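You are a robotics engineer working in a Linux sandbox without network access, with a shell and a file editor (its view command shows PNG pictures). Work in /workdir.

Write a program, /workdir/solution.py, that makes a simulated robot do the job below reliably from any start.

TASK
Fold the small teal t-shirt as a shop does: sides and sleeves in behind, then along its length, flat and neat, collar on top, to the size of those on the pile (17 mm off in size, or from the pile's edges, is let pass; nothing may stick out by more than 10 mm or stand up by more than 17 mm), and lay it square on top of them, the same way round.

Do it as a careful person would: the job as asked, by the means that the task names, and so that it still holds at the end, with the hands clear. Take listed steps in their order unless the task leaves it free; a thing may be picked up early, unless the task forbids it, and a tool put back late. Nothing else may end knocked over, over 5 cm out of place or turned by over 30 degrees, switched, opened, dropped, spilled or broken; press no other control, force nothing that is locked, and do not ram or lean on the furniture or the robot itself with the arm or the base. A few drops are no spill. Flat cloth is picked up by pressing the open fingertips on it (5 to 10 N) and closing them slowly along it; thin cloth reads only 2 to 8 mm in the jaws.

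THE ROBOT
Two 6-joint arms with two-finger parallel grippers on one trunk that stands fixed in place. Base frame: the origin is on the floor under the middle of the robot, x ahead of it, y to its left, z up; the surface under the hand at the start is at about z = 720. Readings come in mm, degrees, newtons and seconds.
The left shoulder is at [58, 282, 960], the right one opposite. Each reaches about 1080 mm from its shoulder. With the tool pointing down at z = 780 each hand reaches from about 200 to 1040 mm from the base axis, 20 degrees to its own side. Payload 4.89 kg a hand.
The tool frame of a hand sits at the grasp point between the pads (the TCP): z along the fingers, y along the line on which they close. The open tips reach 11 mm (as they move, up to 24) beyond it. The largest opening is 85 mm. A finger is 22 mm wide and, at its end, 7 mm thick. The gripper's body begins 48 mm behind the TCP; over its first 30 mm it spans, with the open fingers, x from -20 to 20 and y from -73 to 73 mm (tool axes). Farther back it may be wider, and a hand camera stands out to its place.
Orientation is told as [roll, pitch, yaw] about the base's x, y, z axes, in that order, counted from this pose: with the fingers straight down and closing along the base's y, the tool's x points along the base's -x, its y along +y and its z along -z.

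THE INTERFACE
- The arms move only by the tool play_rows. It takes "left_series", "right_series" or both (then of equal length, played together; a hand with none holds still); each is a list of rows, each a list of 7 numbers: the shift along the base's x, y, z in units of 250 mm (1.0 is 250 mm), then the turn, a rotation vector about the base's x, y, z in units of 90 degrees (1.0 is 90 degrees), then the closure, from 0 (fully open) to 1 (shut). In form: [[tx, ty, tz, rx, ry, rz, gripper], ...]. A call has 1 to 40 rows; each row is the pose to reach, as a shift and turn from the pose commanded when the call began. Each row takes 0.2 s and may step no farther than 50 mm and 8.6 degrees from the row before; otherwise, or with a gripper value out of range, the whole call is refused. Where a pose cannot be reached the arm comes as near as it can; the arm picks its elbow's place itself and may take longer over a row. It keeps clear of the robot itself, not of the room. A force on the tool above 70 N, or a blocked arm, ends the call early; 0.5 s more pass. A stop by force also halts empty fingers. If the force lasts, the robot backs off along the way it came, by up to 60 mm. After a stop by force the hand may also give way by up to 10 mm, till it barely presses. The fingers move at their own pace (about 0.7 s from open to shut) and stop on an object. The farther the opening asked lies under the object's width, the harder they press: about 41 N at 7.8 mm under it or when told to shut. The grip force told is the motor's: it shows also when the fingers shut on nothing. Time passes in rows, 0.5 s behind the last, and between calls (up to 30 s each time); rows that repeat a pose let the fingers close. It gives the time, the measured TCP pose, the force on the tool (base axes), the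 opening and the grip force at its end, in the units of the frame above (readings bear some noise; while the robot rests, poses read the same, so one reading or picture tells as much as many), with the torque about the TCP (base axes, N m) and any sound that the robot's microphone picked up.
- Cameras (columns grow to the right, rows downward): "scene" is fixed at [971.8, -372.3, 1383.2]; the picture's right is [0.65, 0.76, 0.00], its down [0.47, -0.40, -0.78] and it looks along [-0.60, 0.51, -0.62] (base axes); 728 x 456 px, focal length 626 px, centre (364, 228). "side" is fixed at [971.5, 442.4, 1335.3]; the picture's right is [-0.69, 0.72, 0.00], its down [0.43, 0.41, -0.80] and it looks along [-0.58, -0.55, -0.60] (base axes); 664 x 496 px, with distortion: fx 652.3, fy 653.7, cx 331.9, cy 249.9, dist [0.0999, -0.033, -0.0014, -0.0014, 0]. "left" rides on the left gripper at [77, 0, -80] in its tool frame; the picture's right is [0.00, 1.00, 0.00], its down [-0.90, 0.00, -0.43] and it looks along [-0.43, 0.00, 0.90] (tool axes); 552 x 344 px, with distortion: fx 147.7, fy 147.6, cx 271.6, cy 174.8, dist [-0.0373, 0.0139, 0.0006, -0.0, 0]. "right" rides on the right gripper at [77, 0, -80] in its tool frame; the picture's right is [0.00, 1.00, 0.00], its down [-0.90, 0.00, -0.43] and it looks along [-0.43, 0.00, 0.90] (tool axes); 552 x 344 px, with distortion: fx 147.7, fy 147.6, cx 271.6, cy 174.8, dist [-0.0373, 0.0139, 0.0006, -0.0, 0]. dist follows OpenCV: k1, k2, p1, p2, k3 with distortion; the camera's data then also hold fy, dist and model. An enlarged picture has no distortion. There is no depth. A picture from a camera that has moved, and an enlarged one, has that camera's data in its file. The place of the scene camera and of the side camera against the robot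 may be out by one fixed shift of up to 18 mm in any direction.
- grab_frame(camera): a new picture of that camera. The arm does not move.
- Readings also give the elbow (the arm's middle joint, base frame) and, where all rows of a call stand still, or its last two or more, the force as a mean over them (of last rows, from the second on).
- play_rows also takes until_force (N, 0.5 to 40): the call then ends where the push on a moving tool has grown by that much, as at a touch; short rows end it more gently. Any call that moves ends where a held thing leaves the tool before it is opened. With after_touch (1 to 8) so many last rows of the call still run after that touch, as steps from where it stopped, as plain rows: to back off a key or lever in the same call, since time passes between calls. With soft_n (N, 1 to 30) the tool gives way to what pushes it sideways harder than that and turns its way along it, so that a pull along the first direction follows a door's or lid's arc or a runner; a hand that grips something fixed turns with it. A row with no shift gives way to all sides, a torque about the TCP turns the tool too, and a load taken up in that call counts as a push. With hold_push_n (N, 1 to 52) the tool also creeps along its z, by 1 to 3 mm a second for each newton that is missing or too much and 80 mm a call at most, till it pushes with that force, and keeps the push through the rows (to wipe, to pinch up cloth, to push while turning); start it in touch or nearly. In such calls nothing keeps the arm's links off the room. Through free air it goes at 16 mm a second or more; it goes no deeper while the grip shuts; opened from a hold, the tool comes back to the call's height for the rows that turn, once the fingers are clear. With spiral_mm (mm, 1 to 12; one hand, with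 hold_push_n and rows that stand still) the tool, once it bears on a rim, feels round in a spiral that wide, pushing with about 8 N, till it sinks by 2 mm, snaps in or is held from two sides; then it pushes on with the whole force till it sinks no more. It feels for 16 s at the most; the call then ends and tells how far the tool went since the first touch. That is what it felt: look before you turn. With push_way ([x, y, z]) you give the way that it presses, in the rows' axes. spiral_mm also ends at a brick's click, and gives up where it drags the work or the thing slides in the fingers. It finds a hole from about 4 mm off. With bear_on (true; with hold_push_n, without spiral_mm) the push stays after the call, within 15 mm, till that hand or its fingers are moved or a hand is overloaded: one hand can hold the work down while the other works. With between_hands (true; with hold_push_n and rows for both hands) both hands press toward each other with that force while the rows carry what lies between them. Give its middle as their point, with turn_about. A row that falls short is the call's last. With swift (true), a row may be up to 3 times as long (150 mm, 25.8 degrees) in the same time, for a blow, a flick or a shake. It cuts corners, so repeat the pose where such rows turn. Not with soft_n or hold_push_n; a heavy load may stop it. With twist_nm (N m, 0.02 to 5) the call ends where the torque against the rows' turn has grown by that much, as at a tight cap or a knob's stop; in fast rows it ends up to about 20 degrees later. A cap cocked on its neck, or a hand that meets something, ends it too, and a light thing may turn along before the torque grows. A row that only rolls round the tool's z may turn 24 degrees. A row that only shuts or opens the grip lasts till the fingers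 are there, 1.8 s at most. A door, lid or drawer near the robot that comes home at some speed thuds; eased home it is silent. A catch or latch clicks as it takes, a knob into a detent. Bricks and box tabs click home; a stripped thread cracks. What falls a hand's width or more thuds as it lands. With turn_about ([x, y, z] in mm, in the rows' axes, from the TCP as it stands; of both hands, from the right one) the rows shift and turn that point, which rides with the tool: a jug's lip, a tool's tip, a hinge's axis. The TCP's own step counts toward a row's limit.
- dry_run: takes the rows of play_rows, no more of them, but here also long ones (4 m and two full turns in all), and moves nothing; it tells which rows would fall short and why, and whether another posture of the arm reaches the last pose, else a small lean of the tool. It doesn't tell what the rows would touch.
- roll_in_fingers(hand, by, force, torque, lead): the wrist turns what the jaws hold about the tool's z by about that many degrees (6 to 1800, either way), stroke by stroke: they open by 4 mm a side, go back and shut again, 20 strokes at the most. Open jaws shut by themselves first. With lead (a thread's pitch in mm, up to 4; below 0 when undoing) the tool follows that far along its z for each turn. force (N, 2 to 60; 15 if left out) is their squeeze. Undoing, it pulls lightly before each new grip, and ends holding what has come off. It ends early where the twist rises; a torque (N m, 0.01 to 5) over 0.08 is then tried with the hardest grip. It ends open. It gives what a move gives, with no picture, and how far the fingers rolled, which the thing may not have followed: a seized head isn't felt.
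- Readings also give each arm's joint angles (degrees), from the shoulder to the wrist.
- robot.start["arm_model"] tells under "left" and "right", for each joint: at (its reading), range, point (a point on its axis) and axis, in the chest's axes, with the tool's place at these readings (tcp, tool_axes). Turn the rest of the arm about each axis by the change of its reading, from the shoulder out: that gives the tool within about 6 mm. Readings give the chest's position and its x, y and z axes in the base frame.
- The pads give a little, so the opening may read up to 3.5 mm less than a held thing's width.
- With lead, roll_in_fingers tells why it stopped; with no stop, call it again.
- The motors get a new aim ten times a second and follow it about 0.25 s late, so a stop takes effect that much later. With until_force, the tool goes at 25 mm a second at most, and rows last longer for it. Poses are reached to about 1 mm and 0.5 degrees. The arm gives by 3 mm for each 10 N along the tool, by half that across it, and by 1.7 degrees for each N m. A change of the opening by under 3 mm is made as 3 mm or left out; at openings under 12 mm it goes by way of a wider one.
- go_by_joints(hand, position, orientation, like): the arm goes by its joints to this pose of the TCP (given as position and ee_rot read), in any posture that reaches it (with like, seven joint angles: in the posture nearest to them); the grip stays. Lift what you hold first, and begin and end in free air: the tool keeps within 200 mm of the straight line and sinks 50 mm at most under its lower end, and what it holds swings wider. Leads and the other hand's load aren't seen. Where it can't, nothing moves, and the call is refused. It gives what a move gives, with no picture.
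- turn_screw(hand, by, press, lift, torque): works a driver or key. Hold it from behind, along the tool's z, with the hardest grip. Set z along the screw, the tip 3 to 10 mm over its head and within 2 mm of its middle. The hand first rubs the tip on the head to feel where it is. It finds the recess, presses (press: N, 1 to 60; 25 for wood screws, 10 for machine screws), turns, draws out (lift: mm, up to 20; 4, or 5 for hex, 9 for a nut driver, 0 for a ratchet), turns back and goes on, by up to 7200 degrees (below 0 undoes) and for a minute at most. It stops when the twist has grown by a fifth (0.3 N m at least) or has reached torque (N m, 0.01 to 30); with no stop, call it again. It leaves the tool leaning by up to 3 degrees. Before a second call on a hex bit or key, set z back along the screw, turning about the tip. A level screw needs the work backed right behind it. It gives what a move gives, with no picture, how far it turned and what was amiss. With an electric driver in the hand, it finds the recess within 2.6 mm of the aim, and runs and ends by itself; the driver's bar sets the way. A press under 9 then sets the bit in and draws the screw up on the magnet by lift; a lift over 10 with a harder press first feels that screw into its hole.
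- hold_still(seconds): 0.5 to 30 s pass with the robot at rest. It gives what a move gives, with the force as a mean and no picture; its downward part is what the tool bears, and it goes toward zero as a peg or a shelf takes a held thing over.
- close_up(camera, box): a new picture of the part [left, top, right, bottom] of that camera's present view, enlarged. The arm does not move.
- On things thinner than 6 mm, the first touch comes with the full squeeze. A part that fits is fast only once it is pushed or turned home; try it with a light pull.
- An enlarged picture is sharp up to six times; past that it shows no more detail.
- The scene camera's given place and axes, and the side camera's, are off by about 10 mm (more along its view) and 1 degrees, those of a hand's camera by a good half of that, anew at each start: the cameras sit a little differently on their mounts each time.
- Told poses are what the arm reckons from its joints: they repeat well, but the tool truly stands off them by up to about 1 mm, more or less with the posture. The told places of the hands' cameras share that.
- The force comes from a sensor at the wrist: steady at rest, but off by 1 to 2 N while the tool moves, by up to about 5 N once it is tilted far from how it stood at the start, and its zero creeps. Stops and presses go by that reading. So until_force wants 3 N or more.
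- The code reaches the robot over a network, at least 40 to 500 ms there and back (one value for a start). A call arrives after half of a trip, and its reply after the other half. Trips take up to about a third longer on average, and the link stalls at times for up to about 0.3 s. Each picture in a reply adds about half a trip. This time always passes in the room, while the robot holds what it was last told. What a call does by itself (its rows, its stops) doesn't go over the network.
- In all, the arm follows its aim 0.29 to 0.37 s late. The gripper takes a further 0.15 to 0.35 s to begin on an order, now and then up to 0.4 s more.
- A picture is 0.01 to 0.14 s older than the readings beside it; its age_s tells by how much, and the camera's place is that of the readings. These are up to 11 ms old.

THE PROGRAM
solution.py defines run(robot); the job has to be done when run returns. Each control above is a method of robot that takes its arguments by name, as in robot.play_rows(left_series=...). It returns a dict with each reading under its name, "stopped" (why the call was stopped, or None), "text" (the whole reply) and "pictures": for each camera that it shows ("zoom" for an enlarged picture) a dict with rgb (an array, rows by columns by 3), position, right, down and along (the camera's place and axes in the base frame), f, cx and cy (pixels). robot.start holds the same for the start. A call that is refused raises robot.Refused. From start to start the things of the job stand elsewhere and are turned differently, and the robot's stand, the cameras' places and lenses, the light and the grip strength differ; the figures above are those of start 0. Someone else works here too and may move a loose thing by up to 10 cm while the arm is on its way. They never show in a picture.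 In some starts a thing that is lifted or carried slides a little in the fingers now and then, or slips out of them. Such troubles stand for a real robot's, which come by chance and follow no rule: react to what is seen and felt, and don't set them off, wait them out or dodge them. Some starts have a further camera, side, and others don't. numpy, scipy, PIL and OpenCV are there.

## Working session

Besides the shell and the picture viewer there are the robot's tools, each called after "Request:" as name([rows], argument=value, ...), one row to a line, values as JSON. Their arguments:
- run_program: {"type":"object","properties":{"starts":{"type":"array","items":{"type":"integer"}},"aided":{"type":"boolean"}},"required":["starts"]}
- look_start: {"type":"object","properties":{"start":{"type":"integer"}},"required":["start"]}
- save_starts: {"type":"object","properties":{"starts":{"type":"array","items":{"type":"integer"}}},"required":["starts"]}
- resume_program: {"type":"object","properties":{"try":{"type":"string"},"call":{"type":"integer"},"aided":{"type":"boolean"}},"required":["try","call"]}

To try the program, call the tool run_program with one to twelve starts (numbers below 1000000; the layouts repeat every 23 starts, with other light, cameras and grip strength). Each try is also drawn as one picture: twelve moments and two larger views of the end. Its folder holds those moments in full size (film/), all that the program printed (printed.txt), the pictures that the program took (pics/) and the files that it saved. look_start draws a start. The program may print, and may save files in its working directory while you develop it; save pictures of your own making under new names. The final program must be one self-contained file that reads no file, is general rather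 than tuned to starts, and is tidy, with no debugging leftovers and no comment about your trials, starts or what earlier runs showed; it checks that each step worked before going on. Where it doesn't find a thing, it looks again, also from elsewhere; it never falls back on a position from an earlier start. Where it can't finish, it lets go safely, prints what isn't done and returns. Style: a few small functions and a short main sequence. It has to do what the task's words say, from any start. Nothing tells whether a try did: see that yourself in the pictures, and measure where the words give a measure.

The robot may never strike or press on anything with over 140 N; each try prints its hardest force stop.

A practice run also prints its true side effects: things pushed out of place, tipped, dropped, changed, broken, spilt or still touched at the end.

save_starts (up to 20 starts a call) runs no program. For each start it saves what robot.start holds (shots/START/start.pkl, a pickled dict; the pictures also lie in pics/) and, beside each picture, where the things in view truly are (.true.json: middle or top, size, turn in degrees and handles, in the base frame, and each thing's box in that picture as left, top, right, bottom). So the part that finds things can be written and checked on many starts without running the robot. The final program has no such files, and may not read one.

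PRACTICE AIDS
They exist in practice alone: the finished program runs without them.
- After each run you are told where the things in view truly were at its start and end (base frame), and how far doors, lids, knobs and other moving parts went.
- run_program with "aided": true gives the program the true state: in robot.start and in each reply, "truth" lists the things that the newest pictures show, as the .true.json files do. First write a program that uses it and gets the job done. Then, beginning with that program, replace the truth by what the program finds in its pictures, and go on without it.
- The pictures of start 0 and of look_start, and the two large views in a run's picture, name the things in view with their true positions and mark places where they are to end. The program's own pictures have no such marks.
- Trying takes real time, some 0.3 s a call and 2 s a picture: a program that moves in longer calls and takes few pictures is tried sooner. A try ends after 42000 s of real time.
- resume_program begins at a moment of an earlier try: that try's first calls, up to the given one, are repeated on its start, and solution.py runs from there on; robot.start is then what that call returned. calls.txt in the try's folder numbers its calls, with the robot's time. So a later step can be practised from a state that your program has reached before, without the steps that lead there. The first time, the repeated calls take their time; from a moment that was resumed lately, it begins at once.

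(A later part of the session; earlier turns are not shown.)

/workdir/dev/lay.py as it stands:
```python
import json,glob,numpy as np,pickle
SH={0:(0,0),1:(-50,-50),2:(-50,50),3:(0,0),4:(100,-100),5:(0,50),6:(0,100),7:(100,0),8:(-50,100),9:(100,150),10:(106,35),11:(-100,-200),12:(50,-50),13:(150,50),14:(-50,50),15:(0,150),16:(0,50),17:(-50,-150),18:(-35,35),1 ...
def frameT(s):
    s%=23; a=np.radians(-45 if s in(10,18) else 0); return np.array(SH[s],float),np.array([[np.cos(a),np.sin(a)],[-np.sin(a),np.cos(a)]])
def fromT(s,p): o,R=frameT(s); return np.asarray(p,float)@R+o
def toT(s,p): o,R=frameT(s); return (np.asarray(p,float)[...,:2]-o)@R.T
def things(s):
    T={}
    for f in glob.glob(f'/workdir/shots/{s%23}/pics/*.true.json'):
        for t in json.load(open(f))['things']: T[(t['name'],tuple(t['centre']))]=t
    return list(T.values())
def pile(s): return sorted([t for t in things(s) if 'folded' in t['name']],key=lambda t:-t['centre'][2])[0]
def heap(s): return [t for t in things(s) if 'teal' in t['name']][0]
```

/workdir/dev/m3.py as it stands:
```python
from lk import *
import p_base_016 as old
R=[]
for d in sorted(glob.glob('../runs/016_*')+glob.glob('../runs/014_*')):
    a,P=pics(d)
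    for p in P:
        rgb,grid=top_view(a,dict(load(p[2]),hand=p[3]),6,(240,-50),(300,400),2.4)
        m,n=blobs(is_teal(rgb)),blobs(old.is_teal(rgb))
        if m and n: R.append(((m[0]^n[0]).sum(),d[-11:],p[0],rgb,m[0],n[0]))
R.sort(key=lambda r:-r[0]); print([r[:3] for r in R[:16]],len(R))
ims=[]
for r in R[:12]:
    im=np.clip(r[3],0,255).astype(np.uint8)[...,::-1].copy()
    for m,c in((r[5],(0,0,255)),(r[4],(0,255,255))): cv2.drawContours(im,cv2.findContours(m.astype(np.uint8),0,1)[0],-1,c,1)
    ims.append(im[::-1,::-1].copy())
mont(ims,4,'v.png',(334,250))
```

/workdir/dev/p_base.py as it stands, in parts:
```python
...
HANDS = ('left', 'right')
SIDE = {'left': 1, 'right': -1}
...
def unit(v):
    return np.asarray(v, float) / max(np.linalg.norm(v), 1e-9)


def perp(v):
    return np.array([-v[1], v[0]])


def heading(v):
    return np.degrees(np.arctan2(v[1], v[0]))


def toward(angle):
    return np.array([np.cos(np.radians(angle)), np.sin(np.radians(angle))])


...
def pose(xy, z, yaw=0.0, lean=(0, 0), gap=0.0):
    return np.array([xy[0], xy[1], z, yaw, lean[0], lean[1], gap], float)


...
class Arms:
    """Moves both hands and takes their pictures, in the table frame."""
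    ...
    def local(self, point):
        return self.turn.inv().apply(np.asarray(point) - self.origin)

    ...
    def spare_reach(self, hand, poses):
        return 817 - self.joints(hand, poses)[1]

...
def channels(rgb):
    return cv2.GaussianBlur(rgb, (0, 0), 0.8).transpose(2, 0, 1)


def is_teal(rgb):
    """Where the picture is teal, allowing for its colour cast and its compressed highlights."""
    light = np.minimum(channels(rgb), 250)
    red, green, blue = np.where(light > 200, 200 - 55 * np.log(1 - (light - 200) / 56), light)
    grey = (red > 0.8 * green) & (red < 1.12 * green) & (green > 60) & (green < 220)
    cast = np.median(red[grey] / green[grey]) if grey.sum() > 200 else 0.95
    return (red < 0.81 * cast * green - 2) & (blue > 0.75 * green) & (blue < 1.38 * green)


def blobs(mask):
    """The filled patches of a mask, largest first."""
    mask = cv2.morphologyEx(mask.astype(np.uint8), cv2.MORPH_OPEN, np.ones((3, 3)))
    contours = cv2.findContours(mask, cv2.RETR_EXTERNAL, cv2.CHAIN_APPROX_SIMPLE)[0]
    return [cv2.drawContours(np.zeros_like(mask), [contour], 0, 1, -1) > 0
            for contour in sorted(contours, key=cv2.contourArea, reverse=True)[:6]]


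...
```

View /workdir/dev/v.png

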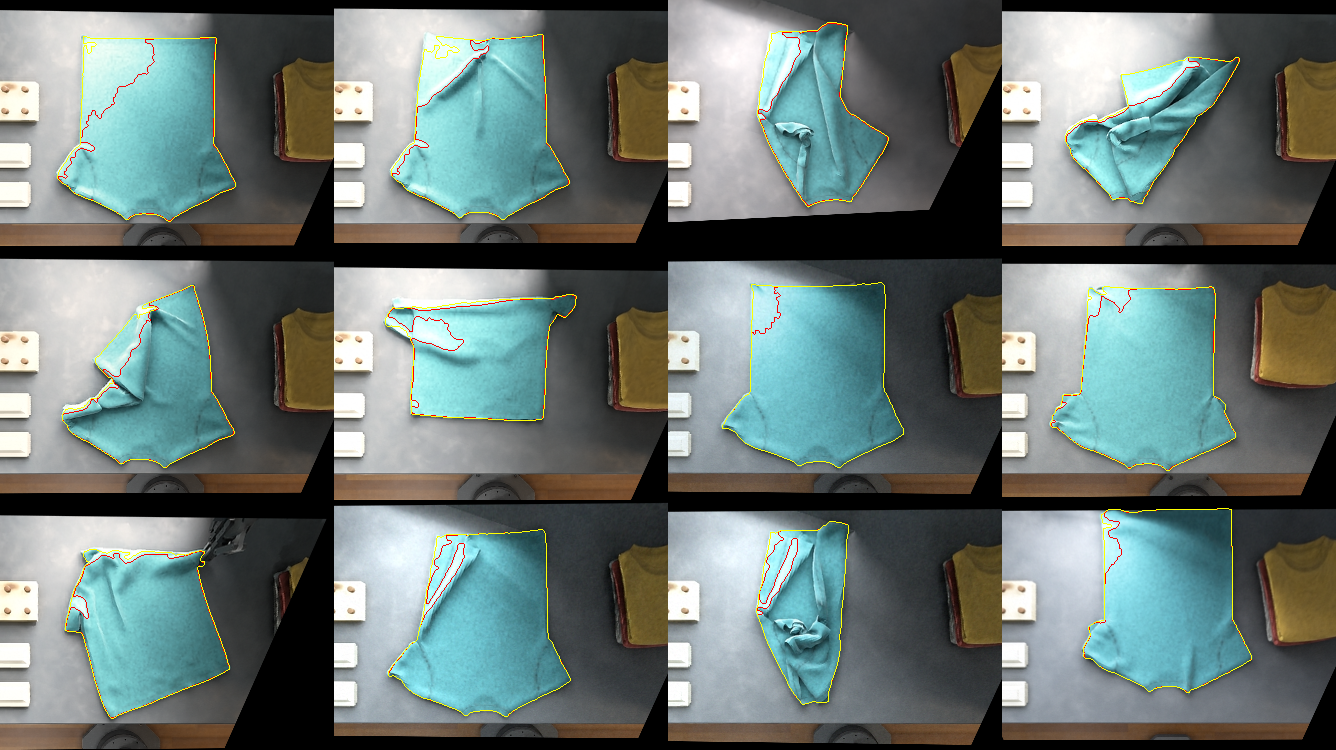

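```bash
cd /workdir/dev; sed -i 's/np.minimum(channels(rgb), 250)/np.minimum(channels(rgb), 253)/' p_base.py; python3 m3.py | cut -c1-300; cat mock2.py; cat r3.py | head -40
```

```text
[(np.int64(4420), '016_start21', 54), (np.int64(3239), '016_start13', 54), (np.int64(2938), '016_start21', 62), (np.int64(2034), '/016_start8', 80), (np.int64(1943), '016_start21', 90), (np.int64(1819), '014_start13', 37), (np.int64(1807), '016_start21', 72), (np.int64(1723), '016_start21', 35), (np
import sys,os,pickle,numpy as np,cv2,importlib.util
from scipy.spatial.transform import Rotation as Rot
import lay
os.chdir('/tmp')
class Refused(Exception): pass
SD={'left':1,'right':-1}
def links(hand,tcp,M):
    back=M[:,2]; s=SD[hand]; base=np.array([60,420*s,960.]); wrist=tcp+242*back; d=wrist-base
    a=np.arctan2(d[1],d[0])+s*np.arcsin(min(1,134/np.hypot(d[0],d[1])))
    f=np.array([np.cos(a),np.sin(a),0]); across=np.array([-np.sin(a),np.cos(a),0]); link=np.cross(across,back); link/=np.linalg.norm(link)
    w2=wrist-100*link; w1=w2+s*127*across; u,v=(w1-base)@f,w1[2]-960; D=np.hypot(u,v)
    b=np.arctan2(v,u)+np.arccos(np.clip((425**2+D*D-392**2)/(2*425*D),-1,1)); el=base+425*(np.cos(b)*f+[0,0,np.sin(b)]); inn=-s*across
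    j6=np.degrees(np.arctan2(-link@M[:,1],link@M[:,0]))
    return [(base+138*inn,el+138*inn),(el,el+160*inn),(el+7*inn,w1),(w1,w2+20*inn),(w2-20*link,wrist),(wrist+20*back,tcp+100*back),(tcp+100*back,tcp+20*back),(tcp+100*back,tcp+85*back-80*M[:,0])],817-D,j6,D
RAD=np.array([62,66,52,50,48,45,28,18])
def pts(L): t=np.linspace(0,1,10)[:,None]; return np.array([a+(b-a)*t for a,b in L])
class Mock:
    Refused=Refused
    def __init__(s,n):
        s.n=n; s.start=pickle.load(open(f'/workdir/shots/{n%23}/start.pkl','rb')); s.t=0; s.k=0; s.warn=[]
        s.p={h:np.array(s.start[h+'_position'],float) for h in SD}; s.R={h:Rot.from_euler('xyz',s.start[h+'_ee_rot'],degrees=True) for h in SD}; s.g={h:0 for h in SD}
    def rep(s,text=''):
        r={'t':s.t,'stopped':None,'text':text,'pictures':{'zoom':{}}}
        for h in s.p: r.update({h+'_position':s.p[h].tolist(),h+'_ee_rot':s.R[h].as_euler('xyz',degrees=True).tolist(),h+'_force':[0,0,5],h+'_grip_width':round(max(3,85*(1-s.g[h])),1)})
        return r
    def go(s,S,dry,kw):
        p0=dict(s.p); R0=dict(s.R); p=dict(p0); R=dict(R0); n=len(next(iter(S.values()))); W={}
        assert n<=40 and all(len(v)==n for v in S.values())
        def w(k,v,i): W[k]=min(W.get(k,(1e9,)),(round(v),i))
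        for i in range(n if 'until_force' not in kw else min(n,5)):
            for h,v in S.items():
                q=p0[h]+np.array(v[i][:3])*250; Q=Rot.from_rotvec(np.array(v[i][3:6])*np.pi/2)*R0[h]
                if np.linalg.norm(q-p[h])>50 or np.degrees((Q*R[h].inv()).magnitude())>8.6 or not 0<=v[i][6]<=1: w('REFUSED',0,i)
                p[h],R[h]=q,Q
                if not dry: s.g[h]=v[i][6]
            L={h:links(h,p[h],R[h].as_matrix()) for h in SD}; P={h:pts(L[h][0]) for h in SD}
            for h in S:
                if L[h][1]<1: w('short '+h,L[h][1],i)
                if L[h][3]<125: w('short near '+h,L[h][3],i)
                if abs(L[h][2])>172: w('J6 '+h,-abs(L[h][2]),i)
                T=lay.toT(s.n,P[h]); c=np.where(T[...,0]>385-RAD[:,None],T[...,1]+560-RAD[:,None],1e3)
                if c.min()<20: w(f'wall {h} {c.min(1).argmin()}',c.min(),i)
                c=P[h][3:,:,0]-130-RAD[3:,None]+1e3*(np.abs(P[h][3:,:,1])>300)
                if c.min()<20: w('chest '+h,c.min(),i)
            D=np.linalg.norm(P['left'][:,None,:,None]-P['right'][None,:,None,:],axis=4).min((2,3))-RAD[:,None]-RAD[None]
            if D.min()<18: w('arms%d%d'%np.unravel_index(D.argmin(),D.shape),D.min(),i)
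        if not dry:
            s.p,s.R=p,R; s.t+=n*.2+.5
            if W:
                import inspect
                s.warn.append((s.k,'>'.join(f.function for f in inspect.stack()[3:8][::-1] if f.function not in('move','carry','run','_run','g','call','<lambda>','carried','laid','turned')),W))
        return W
    def play_rows(s,left_series=None,right_series=None,**kw):
        s.k+=1; s.go({h:v for h,v in(('left',left_series),('right',right_series)) if v},False,kw); return dict(s.rep(),stopped='force' if 'until_force' in kw else None)
    def dry_run(s,left_series=None,right_series=None):
        s.k+=1; W=s.go({h:v for h,v in(('left',left_series),('right',right_series)) if v},True,{})
        return s.rep('short' if any(k.startswith(('short','chest')) or k.startswith('arms') and v[0]<5 for k,v in W.items()) else '')
    def close_up(s,camera,box): s.k+=1; return s.rep()
    def grab_frame(s,camera): s.k+=1; return dict(s.rep(),pictures={camera:{}})
    def hold_still(s,seconds): s.k+=1; return s.rep()
OUT=np.array([(158,0),(158,250),(198,242),(243,325),(125,385),(50,425),(0,415)],float); OUT=np.vstack([OUT,(OUT*[-1,1])[::-1][1:]])
def fill(poly,res=2):
    lo=poly.min(0)-4; m=np.zeros(((np.ptp(poly,axis=0)+8)/res).astype(int)[::-1],np.uint8); cv2.fillPoly(m,[((poly-lo)/res).round().astype(np.int32)],1)
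    return np.argwhere(m)[:,::-1]*res+lo
TPL=fill(OUT)
def setup(n):
    spec=importlib.util.spec_from_file_location('sol','/workdir/solution.py'); S=importlib.util.module_from_spec(spec); spec.loader.exec_module(S)
    m=Mock(n); hp=lay.heap(n); pl=lay.pile(n); st={'pts':fill(np.array(hp['corners'])[:,:2]),'lays':0}
    A=lambda:S._ARMS[0]
    loc=lambda p:A().local(np.c_[p,np.zeros(len(p))])[:,:2]
    glo=lambda p:(A().turn.apply(np.c_[p,np.zeros(len(p))])+A().origin)[:,:2]
    def shirt_points(arms,picture,z=6,centre=(250,0),half=(480,640),res=2):
        p=loc(st['pts']); p=p[(np.abs(p-centre)<half).all(1)]; return p if len(p)>50 else None
    def find_edge(arms,pictures,heap):
        h=lay.toT(n,glo(heap[None])[0]); e=loc(np.array([lay.fromT(n,(430,h[1])),lay.fromT(n,(530,h[1]))])); return e[0],S.heading(e[1]-e[0])
    def pile():
        c=loc(np.array([pl['centre'][:2],pl['centre'][:2]+S.toward(pl['yaw']+90)])); ax=c[1]-c[0]; return S.Box(c[0],ax*np.sign(ax[0]),229,189)
    S.shirt_points=shirt_points; S.find_edge=find_edge; S.calibrate=lambda *a:None; S.find_pile=lambda *a:(pile(),62); S.pile_points=lambda *a:[1]; S.pile_box=lambda *a:pile()
    S.table_end=lambda arms,*a:loc(np.array([lay.fromT(n,(600,-480))]))[0,1]
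    S.left_bound=lambda arms,*a:loc(np.array([lay.fromT(n,(600,404))]))[0,1]
    def wrap(name,f):
        g0=getattr(S,name); setattr(S,name,lambda *a,**k:f(g0,*a,**k))
    def laid(f,arms,*a,**k):
        r=f(arms,*a,**k); st['lays']+=1; x=arms.at['left'][0]
        st['pts']=glo(np.c_[x+10-TPL[:,1],TPL[:,0]] if abs(arms.at['left'][3]-arms.at['right'][3])<90 else np.c_[x-390+TPL[:,1],TPL[:,0]]); return r
    wrap('hang_and_lay',laid)
    def dragged(f,arms,d): r=f(arms,d); st['pts']=glo(loc(st['pts'])+[d,0]); return r
    wrap('drag_on',dragged)
    def turned(f,arms,targets,*a,**k):
        h=list(targets)[0]; a0=np.mean([arms.at[h][:2] for h in targets],0); b=np.mean([t[:2] for t in targets.values()],0); r=f(arms,targets,*a,**k); p=loc(st['pts'])
        if len(targets)==1 and a0[0]>250: return r
        nrm=np.array([0,SD[h]]) if len(targets)==1 else np.array([1,0]); d=p@nrm-(93 if len(targets)==1 else (a0+b)[0]/2)
        st['pts']=glo(p-2*np.maximum(d,0)[:,None]*nrm); return r
    wrap('turn_over',turned)
    return S,m,st,loc
if __name__=='__main__':
    for n in map(int,sys.argv[1:]):
        if os.path.exists('log.txt'): os.remove('log.txt')
        S,m,st,loc=setup(n); S.run(m); log=open('log.txt').read()
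        print('==',n,'t %.0f calls %d'%(m.t,m.k),'origin',lay.toT(n,S._ARMS[0].origin).round(),'packet',np.ptp(loc(st['pts']),axis=0).round(),log[log.index('Traceback'):][-150:].replace('\n',' ') if 'Traceback' in log else '')
        for w in m.warn: print('  ',*w)
from p_base import *
import lay
a=Arms.__new__(Arms); a.origin=np.array([0,0,720.]); a.turn=Rotation.identity(); a.base={h:a.local([60,420*SIDE[h],960]) for h in HANDS}
def need(h,xy,z):
    out=unit(np.array(xy)-a.base[h][:2])
    for l in range(0,91,2):
        if a.spare_reach(h,pose(xy,z,0,out*l))[0]>12: return l
    return 'X%d'%-max(a.spare_reach(h,pose(xy,z,0,out*l))[0] for l in range(0,91,2))
for n in range(23):
    p=lay.pile(n); c=lay.toT(n,p['centre'][:2]); ax=toward(p['yaw']+90+(45 if n in(10,18) else 0)); ax*=np.sign(ax[0]); L=perp(ax)
    side=c[1]+(abs(ax[0])*189+abs(ax[1])*229)/2; mid=lay.toT(n,(60,0))[1]
    lane=min(max(mid,side+275),134)
    def dist(q): d=np.array(q)-c; return np.hypot(max(0,abs(d@ax)-115),max(0,abs(d@L)-95))
    print(n,c.round(),round(heading(ax)),'side %.0f lane %.0f tip-pile %.0f'%(side,lane,dist((430+115,lane-243))),'hem',[need(h,lay.fromT(n,(880,lane+80*SIDE[h])),2) for h in HANDS],'edge',[need(h,lay.fromT(n,(800,lane+158*SIDE[h])),2) for h in HANDS],[need(h,lay.fromT(n,(800,lane+45*SIDE[h])),14) for h in HANDS],'crease',[need(h,lay.fromT(n,(685,lane+70*SIDE[h])),2) for h in HANDS])
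```

```bash
cd /workdir/dev; cat > r4.py <<'P'
from p_base import *
import lay
a=Arms.__new__(Arms); a.origin=np.array([0,0,720.]); a.turn=Rotation.identity(); a.base={h:a.local([60,420*SIDE[h],960]) for h in HANDS}
def need(h,xy,z):
    out=unit(np.array(xy)-a.base[h][:2])
    for l in range(0,91,2):
        if a.spare_reach(h,pose(xy,z,0,out*l))[0]>8: return l
    return 'X%d'%-max(a.spare_reach(h,pose(xy,z,0,out*l))[0] for l in range(0,91,2))
for n in range(23):
    p=lay.pile(n); c=lay.toT(n,p['centre'][:2]); ax=toward(p['yaw']+90+(45 if n in(10,18) else 0)); ax*=np.sign(ax[0]); L=perp(ax)
    side=c[1]+(abs(ax[0])*189+abs(ax[1])*229)/2; mid=lay.toT(n,(60,0))[1]
    lane=min(max(mid,side+290),134)
    print(n,'pile',c.round(),round(heading(ax)),'bases',lay.toT(n,(60,420)).round(),lay.toT(n,(60,-420)).round(),'lane %.0f'%lane,'hem',[need(h,lay.fromT(n,(870,lane+75*SIDE[h])),2) for h in HANDS],'crease',[need(h,lay.fromT(n,(665,lane+66*SIDE[h])),2) for h in HANDS],
      'L far',[need('left',lay.fromT(n,c+ax*s+L*70),z) for s,z in((140,270),(115,270),(-90,82))])
P
python3 r4.py
```

```text
0 pile [ 754. -290.] -7 bases [ 60. 420.] [  60. -420.] lane 108 hem [0, 4] crease [0, 0] L far [48, 40, 0]
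1 pile [ 605. -254.] -3 bases [110. 470.] [ 110. -370.] lane 134 hem [0, 0] crease [0, 0] L far [12, 8, 0]
2 pile [ 644. -293.] 2 bases [110. 370.] [ 110. -470.] lane 95 hem [0, 0] crease [0, 0] L far [6, 4, 0]
3 pile [ 639. -298.] -4 bases [ 60. 420.] [  60. -420.] lane 94 hem [0, 2] crease [0, 0] L far [24, 20, 0]
4 pile [ 657. -242.] -6 bases [-40. 520.] [ -40. -320.] lane 134 hem [10, 16] crease [0, 0] L far [66, 52, 2]
5 pile [ 769. -244.] -17 bases [ 60. 370.] [  60. -470.] lane 134 hem [0, 12] crease [0, 0] L far [40, 34, 0]
6 pile [ 756. -204.] -4 bases [ 60. 320.] [  60. -520.] lane 134 hem [0, 18] crease [0, 0] L far [20, 16, 0]
7 pile [ 742. -223.] 9 bases [-40. 420.] [ -40. -420.] lane 134 hem [4, 28] crease [0, 0] L far [46, 40, 0]
8 pile [ 736. -273.] 6 bases [110. 320.] [ 110. -520.] lane 123 hem [0, 8] crease [0, 0] L far [10, 6, 0]
9 pile [ 724. -280.] 11 bases [-40. 270.] [ -40. -570.] lane 125 hem [0, 'X13'] crease [0, 6] L far [28, 24, 0]
10 pile [ 728. -285.] 9 bases [-305.  240.] [ 289. -354.] lane 116 hem ['X87', 0] crease [12, 0] L far ['X128', 'X106', 32]
11 pile [ 763. -303.] -5 bases [160. 620.] [ 160. -220.] lane 134 hem [0, 0] crease [0, 0] L far ['X33', 'X15', 18]
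12 pile [ 702. -287.] 14 bases [ 10. 470.] [  10. -370.] lane 122 hem [0, 10] crease [0, 0] L far [40, 36, 4]
13 pile [ 657. -278.] 31 bases [-90. 370.] [ -90. -470.] lane 134 hem [14, 'X8'] crease [0, 2] L far [24, 22, 0]
14 pile [ 623. -290.] 10 bases [110. 370.] [ 110. -470.] lane 113 hem [0, 0] crease [0, 0] L far [0, 0, 0]
15 pile [ 707. -229.] 33 bases [ 60. 270.] [  60. -570.] lane 134 hem [0, 28] crease [0, 0] L far [0, 0, 0]
16 pile [ 690. -253.] 20 bases [ 60. 370.] [  60. -470.] lane 134 hem [0, 12] crease [0, 0] L far [8, 4, 0]
17 pile [ 689. -234.] -27 bases [110. 570.] [ 110. -270.] lane 134 hem [0, 0] crease [0, 0] L far [58, 48, 0]
18 pile [ 716. -220.] 1 bases [-205.  339.] [ 389. -255.] lane 134 hem ['X-4', 0] crease [0, 0] L far ['X55', 'X32', 12]
19 pile [ 757. -314.] -3 bases [ 60. 520.] [  60. -320.] lane 100 hem [0, 0] crease [0, 0] L far ['X29', 'X10', 14]
20 pile [ 667. -222.] -12 bases [-40. 370.] [ -40. -470.] lane 134 hem [2, 36] crease [0, 0] L far [34, 28, 0]
21 pile [ 700. -243.] 0 bases [110. 470.] [ 110. -370.] lane 134 hem [0, 0] crease [0, 0] L far [22, 18, 0]
22 pile [ 633. -310.] 13 bases [ 10. 470.] [  10. -370.] lane 98 hem [0, 6] crease [0, 0] L far [30, 28, 0]
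```

View /workdir/dev/v.png

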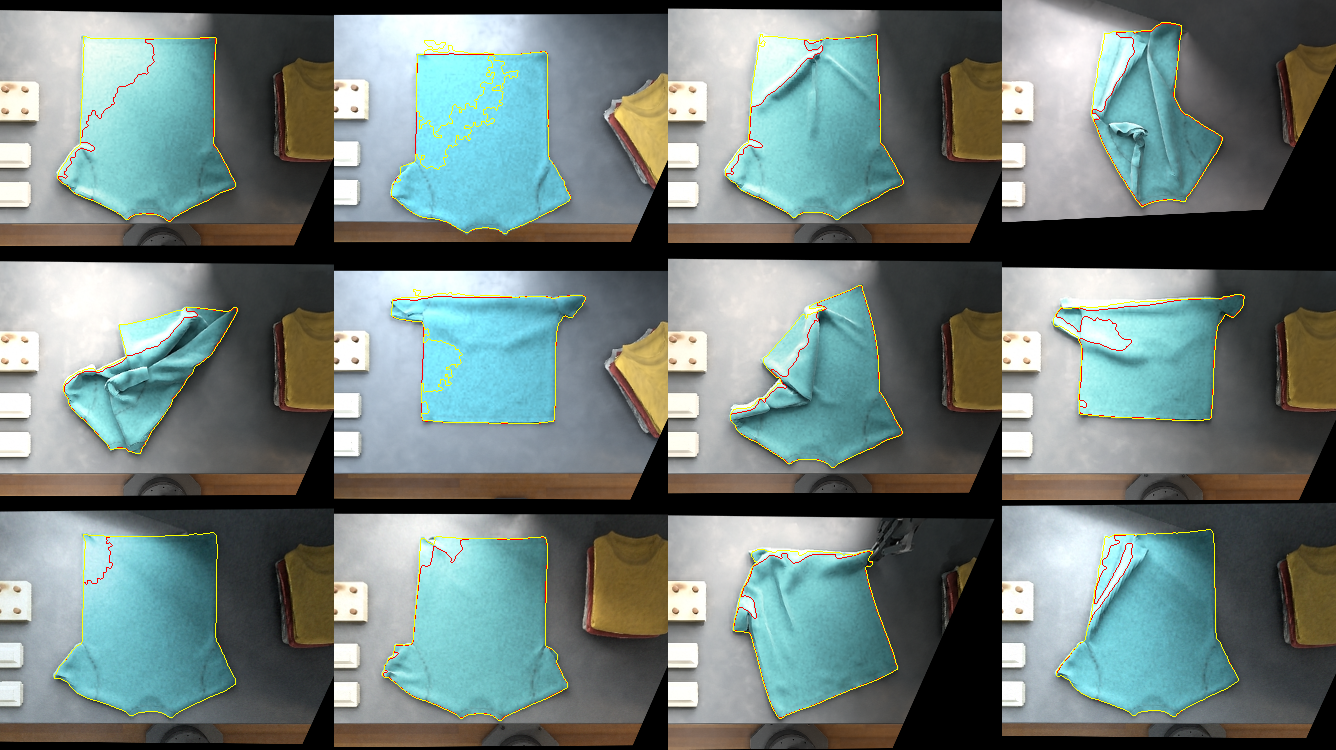

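```bash
cd /workdir/dev; python3 - <<'P'
s=open('p_base.py').read()
old=s[s.index('def is_teal(rgb):'):s.index('def blobs(mask):')]
new='''def is_teal(rgb):
    """Where the picture is teal, allowing for its colour cast and its compressed highlights."""
    red, green, blue = channels(rgb)
    grey = (red > 0.8 * green) & (red < 1.12 * green) & (green > 60) & (green < 210)
    cast = np.median(red[grey] / green[grey]) if grey.sum() > 200 else 0.95
    true_red, true_green = (np.minimum(light, 200) - 55 * np.log(1 - np.clip(light - 200, 0, 53) / 56) for light in (red, green))
    return (true_red < 0.81 * cast * true_green - 2) & (red < 0.93 * cast * green) & (blue > 0.75 * green) & (blue < 1.38 * green)


'''
open('p_base.py','w').write(s.replace(old,new))
P
python3 m3.py | cut -c1-400; sed -n '/fold_length>pinch/,$p' ../runs/016_start2/log.txt | grep -v '   T ' | cut -c1-330 | head -30; grep -h -E "short|stopped" ../runs/016_*/log.txt | grep -v 'hang_and_lay.*force' | cut -c1-260 | head -30
```

```text
[(np.int64(4189), '016_start21', 54), (np.int64(2497), '016_start21', 62), (np.int64(2016), '/016_start8', 80), (np.int64(1917), '016_start21', 90), (np.int64(1772), '016_start21', 72), (np.int64(1615), '016_start21', 35), (np.int64(1086), '/016_start8', 54), (np.int64(946), '/014_start6', 57), (np.int64(869), '016_start21', 24), (np.int64(765), '/016_start8', 62), (np.int64(755), '/016_start8', 9
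91 [4951s t=181.4] fold_length>pinch l[458 81 110 -42 -5 -5] F[-0.6 -0.3 0.4] w38.0 r[451 -57 109 48 -1 9] F[0.5 0.1 -0.1] w38.0  
92 close_up left fold_length>pinch>seen_closely
   = seen_closely Grip(edge=([464.,  87.]), outward=([0.67, 0.75]), yaw=-45, lean=([0., 0.]))
93 close_up right fold_length>pinch>seen_closely
   = seen_closely Grip(edge=([457., -64.]), outward=([ 0.75, -0.67]), yaw=45, lean=([0., 0.]))
94 [4991s t=183.4] fold_length>pinch l[460 82 2 -42 -5 -5] F[-1.5 -0.1 6.5] w38.0 r[453 -57 2 48 -1 9] F[-1.1 -0.9 5.6] w38.4  
95 [5101s t=185.6] fold_length>pinch l[460 71 16 -42 -5 -5] F[0.5 -1.2 0.7] w2.9 r[452 -46 16 48 -1 9] F[0.0 0.4 -0.2] w3.2  
96 [5336s t=190.0] fold_length>turn_over l[41 49 27 -112 26 -23] F[1.1 1.6 0.9] w2.9 r[46 -67 26 118 23 26] F[-0.1 0.6 0.6] w3.2  
97 close_up scene fold_length>turn_over>_zoom
98 close_up side fold_length>turn_over>_zoom
99 [5414s t=192.9] fold_length>let_go l[27 64 31 -112 22 -20] F[1.3 1.6 1.2] w27.9 r[30 -86 32 118 18 29] F[0.0 0.4 0.4] w28.3  ["left hand out of reach, approached as far as the arm can: row 3 (row 3: the arm would meet the robot's body; short by 6.0 mm and 2.0 degrees)"]
   = fold_length (([136.89,  -3.48]), ([1.  , 0.06]))
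100 [5423s t=193.8] find_pile_again>view_from l[27 63 33 -112 22 -20] F[0.3 1.3 0.3] w27.9 r[30 -86 61 118 18 29] F[-0.5 0.2 0.0] w28.3  ["left hand out of reach, approached as far as the arm can: row 1 (row 1: the arm would meet the robot's body; short by 27.0 mm and 0.0 degrees)"]
101 close_up right find_pile_again>view_from
102 [5431s t=195.7] find_pile_again>view_from l[27 63 33 -112 22 -20] F[0.8 1.5 0.5] w84.7 r[30 -86 76 118 18 29] F[-0.2 0.3 0.2] w85.1  ["left hand out of reach, approached as far as the arm can: row 1 (row 1: the arm would meet the robot's body; short by 28.0 mm and 0.0 degrees)"]
103 close_up right find_pile_again>view_from
104 [5438s t=196.9] find_pile_again>view_from l[27 63 33 -112 22 -20] F[0.8 1.2 0.7] w84.7 r[30 -86 83 118 18 29] F[0.0 0.7 0.2] w85.1  ["left hand out of reach, approached as far as the arm can: row 1 (row 1: the arm would meet the robot's body; short by 28.0 mm and 0.0 degrees)"]
105 close_up right find_pile_again>view_from
Traceback (most recent call last):
  File "solution.py", line 938, in run
    globals().get('experiment', _run)(Spy(robot))
    ~~~~~~~~~~~~~~~~~~~~~~~~~~~~~~~~~^^^^^^^^^^^^
  File "solution.py", line 792, in run
    pile = find_pile_again(arms, pile, height)
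  File "solution.py", line 879, in g
    r = f(*a, **k)
  File "solution.py", line 755, in find_pile_again
    raise Failed('the pile was not found again')
<run_path>.Failed: the pile was not found again

KEY (531, 178, 1077, 704, -372, 1050) {'hem': {}, 'edge': {}, 'sleeve': {}, 'corner': {}, 'crease': {'depth': 22, 'gap': 34}, 'lay_gap': 32, 'station': 80, 'edge_slack': 8, 'edge_roll': -6, 'edge_lean': 25, 'edge_arc': 50, 'sleeve_station': 322, 'arc': 100, 'f
KEY (695, 357, 991, 543, -138, 1069) {'hem': {}, 'edge': {}, 'sleeve': {}, 'corner': {}, 'crease': {}, 'lay_gap': 32, 'station': 80, 'edge_slack': 8, 'edge_roll': -6, 'edge_lean': 25, 'edge_arc': 50, 'sleeve_station': 322, 'arc': 100, 'flatten': 1, 'sleeve_lea
41 [2843s t=90.8] turn_by_hem>view_from l[134 -153 156 86 0 0] F[0.3 0.9 0.1] w32.5  ['left hand out of reach, approached as far as the arm can: row 13 (row 13: the arm would meet the other arm; short by 21.0 mm and 4.0 degrees)']
94 [5365s t=192.2] fold_length>pinch l[417 54 52 -43 7 -15] F[-0.3 0.0 0.7] w37.4 r[415 -70 61 47 37 48] F[-0.5 -1.3 -1.7] w38.1 stopped in row 4 (right hand): the arm was blocked; the comm 
99 [5415s t=198.0] fold_length>pinch l[419 53 58 -43 7 -16] F[-0.1 0.2 0.4] w41.3 r[413 -70 59 47 36 47] F[-0.1 -1.3 -0.2] w40.9 stopped in row 4 (right hand): the arm was blocked (forearm  
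104 [5465s t=203.5] fold_length>pinch l[415 52 56 -43 7 -15] F[-0.9 -0.2 2.2] w48.3 r[413 -70 56 47 35 47] F[-1.1 -1.1 -0.8] w47.9 stopped in row 4 (right hand): the arm was blocked (forearm  
KEY (520, 321, 1038, 532, -177, 1078) {'hem': {}, 'edge': {}, 'sleeve': {}, 'corner': {}, 'crease': {}, 'lay_gap': 32, 'station': 80, 'edge_slack': 8, 'edge_roll': -6, 'edge_lean': 25, 'edge_arc': 50, 'sleeve_station': 322, 'arc': 100, 'flatten': 1, 'sleeve_le
99 [5633s t=192.6] fold_length>let_go l[16 70 39 -112 17 -18] F[0.4 -1.2 0.0] w27.6 r[22 -87 71 118 15 31] F[0.8 -0.4 -0.8] w28.0  ["left hand out of reach, approached as far as the arm can: row 5 (row 5: the arm would meet the robot's body; short by 32.0 mm a
KEY (632, 406, 1006, 533, -173, 1078) {'hem': {}, 'edge': {}, 'sleeve': {}, 'corner': {}, 'crease': {}, 'lay_gap': 32, 'station': 115, 'edge_slack': 8, 'edge_roll': -6, 'edge_lean': 25, 'edge_arc': 50, 'sleeve_station': 322, 'arc': 100, 'flatten': 1, 'sleeve_l
KEY (553, 91, 1034, 573, -330, 1035) {'hem': {}, 'edge': {}, 'sleeve': {}, 'corner': {}, 'crease': {}, 'lay_gap': 32, 'station': 80, 'edge_slack': 8, 'edge_roll': -6, 'edge_lean': 25, 'edge_arc': 50, 'sleeve_station': 322, 'arc': 100, 'flatten': 1, 'sleeve_lea
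KEY (683, 258, 982, 677, -358, 977) {'hem': {}, 'edge': {}, 'sleeve': {}, 'corner': {}, 'crease': {}, 'lay_gap': 32, 'station': 80, 'edge_slack': 8, 'edge_roll': -6, 'edge_lean': 25, 'edge_arc': 50, 'sleeve_station': 322, 'arc': 100, 'flatten': 1, 'sleeve_lean
KEY (675, 405, 1039, 629, -182, 1072) {'hem': {}, 'edge': {}, 'sleeve': {}, 'corner': {}, 'crease': {}, 'lay_gap': 32, 'station': 80, 'edge_slack': 8, 'edge_roll': -6, 'edge_lean': 25, 'edge_arc': 50, 'sleeve_station': 322, 'arc': 100, 'flatten': 1, 'sleeve_le
99 [5414s t=192.9] fold_length>let_go l[27 64 31 -112 22 -20] F[1.3 1.6 1.2] w27.9 r[30 -86 32 118 18 29] F[0.0 0.4 0.4] w28.3  ["left hand out of reach, approached as far as the arm can: row 3 (row 3: the arm would meet the robot's body; short by 6.0 mm and 2
100 [5423s t=193.8] find_pile_again>view_from l[27 63 33 -112 22 -20] F[0.3 1.3 0.3] w27.9 r[30 -86 61 118 18 29] F[-0.5 0.2 0.0] w28.3  ["left hand out of reach, approached as far as the arm can: row 1 (row 1: the arm would meet the robot's body; short by 27.
102 [5431s t=195.7] find_pile_again>view_from l[27 63 33 -112 22 -20] F[0.8 1.5 0.5] w84.7 r[30 -86 76 118 18 29] F[-0.2 0.3 0.2] w85.1  ["left hand out of reach, approached as far as the arm can: row 1 (row 1: the arm would meet the robot's body; short by 28.
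104 [5438s t=196.9] find_pile_again>view_from l[27 63 33 -112 22 -20] F[0.8 1.2 0.7] w84.7 r[30 -86 83 118 18 29] F[0.0 0.7 0.2] w85.1  ["left hand out of reach, approached as far as the arm can: row 1 (row 1: the arm would meet the robot's body; short by 28.0
KEY (511, 230, 1061, 673, -190, 1009) {'hem': {}, 'edge': {}, 'sleeve': {}, 'corner': {}, 'crease': {}, 'lay_gap': 32, 'station': 50, 'edge_slack': 8, 'edge_roll': -6, 'edge_lean': 25, 'edge_arc': 50, 'sleeve_station': 322, 'arc': 100, 'flatten': 1, 'sleeve_le
KEY (529, 183, 1030, 594, -245, 1028) {'hem': {}, 'edge': {}, 'sleeve': {}, 'corner': {}, 'crease': {'depth': 36, 'gap': 48}, 'lay_gap': 32, 'station': 80, 'edge_slack': 8, 'edge_roll': -6, 'edge_lean': 25, 'edge_arc': 50, 'sleeve_station': 322, 'arc': 100, 'f
91 [5071s t=191.0] fold_length>pinch l[361 -166 168 -74 -5 -5] F[1.3 0.4 0.9] w41.6 r[358 -238 148 -2 0 7] F[0.8 -1.1 -0.3] w44.8 stopped in row 13 (left hand): the arm was blocked (hand on  ['left hand out of reach, approached as far as the arm can: row 13 (r
94 [5083s t=193.5] fold_length>pinch l[379 -177 103 -83 -6 -7] F[-1.2 39.9 5.6] w37.2 r[374 -236 80 -2 0 11] F[2.1 -40.3 -4.2] w36.4  ['left hand out of reach, approached as far as the arm can: row 2 (row 2: the arm would meet the other arm; short by 9.0 mm an
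95 [5086s t=194.3] fold_length>pinch l[379 -178 103 -83 -6 -8] F[0.6 0.3 0.5] w37.6 r[374 -234 80 -2 0 12] F[0.7 -1.0 -0.1] w37.6 stopped in row 1 (left hand): the arm was blocked (hand on t 
    raise Failed('the cloth slipped or the arm was stopped')
<run_path>.Failed: the cloth slipped or the arm was stopped
KEY (580, 212, 1037, 511, -232, 1016) {'hem': {}, 'edge': {}, 'sleeve': {}, 'corner': {}, 'crease': {'force': 5}, 'lay_gap': 32, 'station': 80, 'edge_slack': 8, 'edge_roll': -6, 'edge_lean': 25, 'edge_arc': 50, 'sleeve_station': 322, 'arc': 100, 'flatten': 1, 
KEY (664, 356, 1075, 612, -272, 1004) {'hem': {}, 'edge': {}, 'sleeve': {}, 'corner': {}, 'crease': {}, 'lay_gap': 32, 'station': 80, 'edge_slack': 8, 'edge_roll': -6, 'edge_lean': 25, 'edge_arc': 50, 'sleeve_station': 322, 'arc': 100, 'flatten': 1, 'sleeve_le
41 [2736s t=89.9] turn_by_hem>view_from l[153 -133 155 87 0 0] F[-0.2 0.4 -0.3] w32.0  ['left hand out of reach, approached as far as the arm can: row 13 (row 13: the arm would meet the other arm; short by 17.0 mm and 3.0 degrees)']
KEY (536, 326, 985, 555, -80, 1052) {'hem': {}, 'edge': {}, 'sleeve': {}, 'corner': {}, 'crease': {'depth': 36, 'gap': 48}, 'lay_gap': 32, 'station': 80, 'edge_slack': 8, 'edge_roll': -6, 'edge_lean': 25, 'edge_arc': 50, 'sleeve_station': 322, 'arc': 100, 'fla
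```

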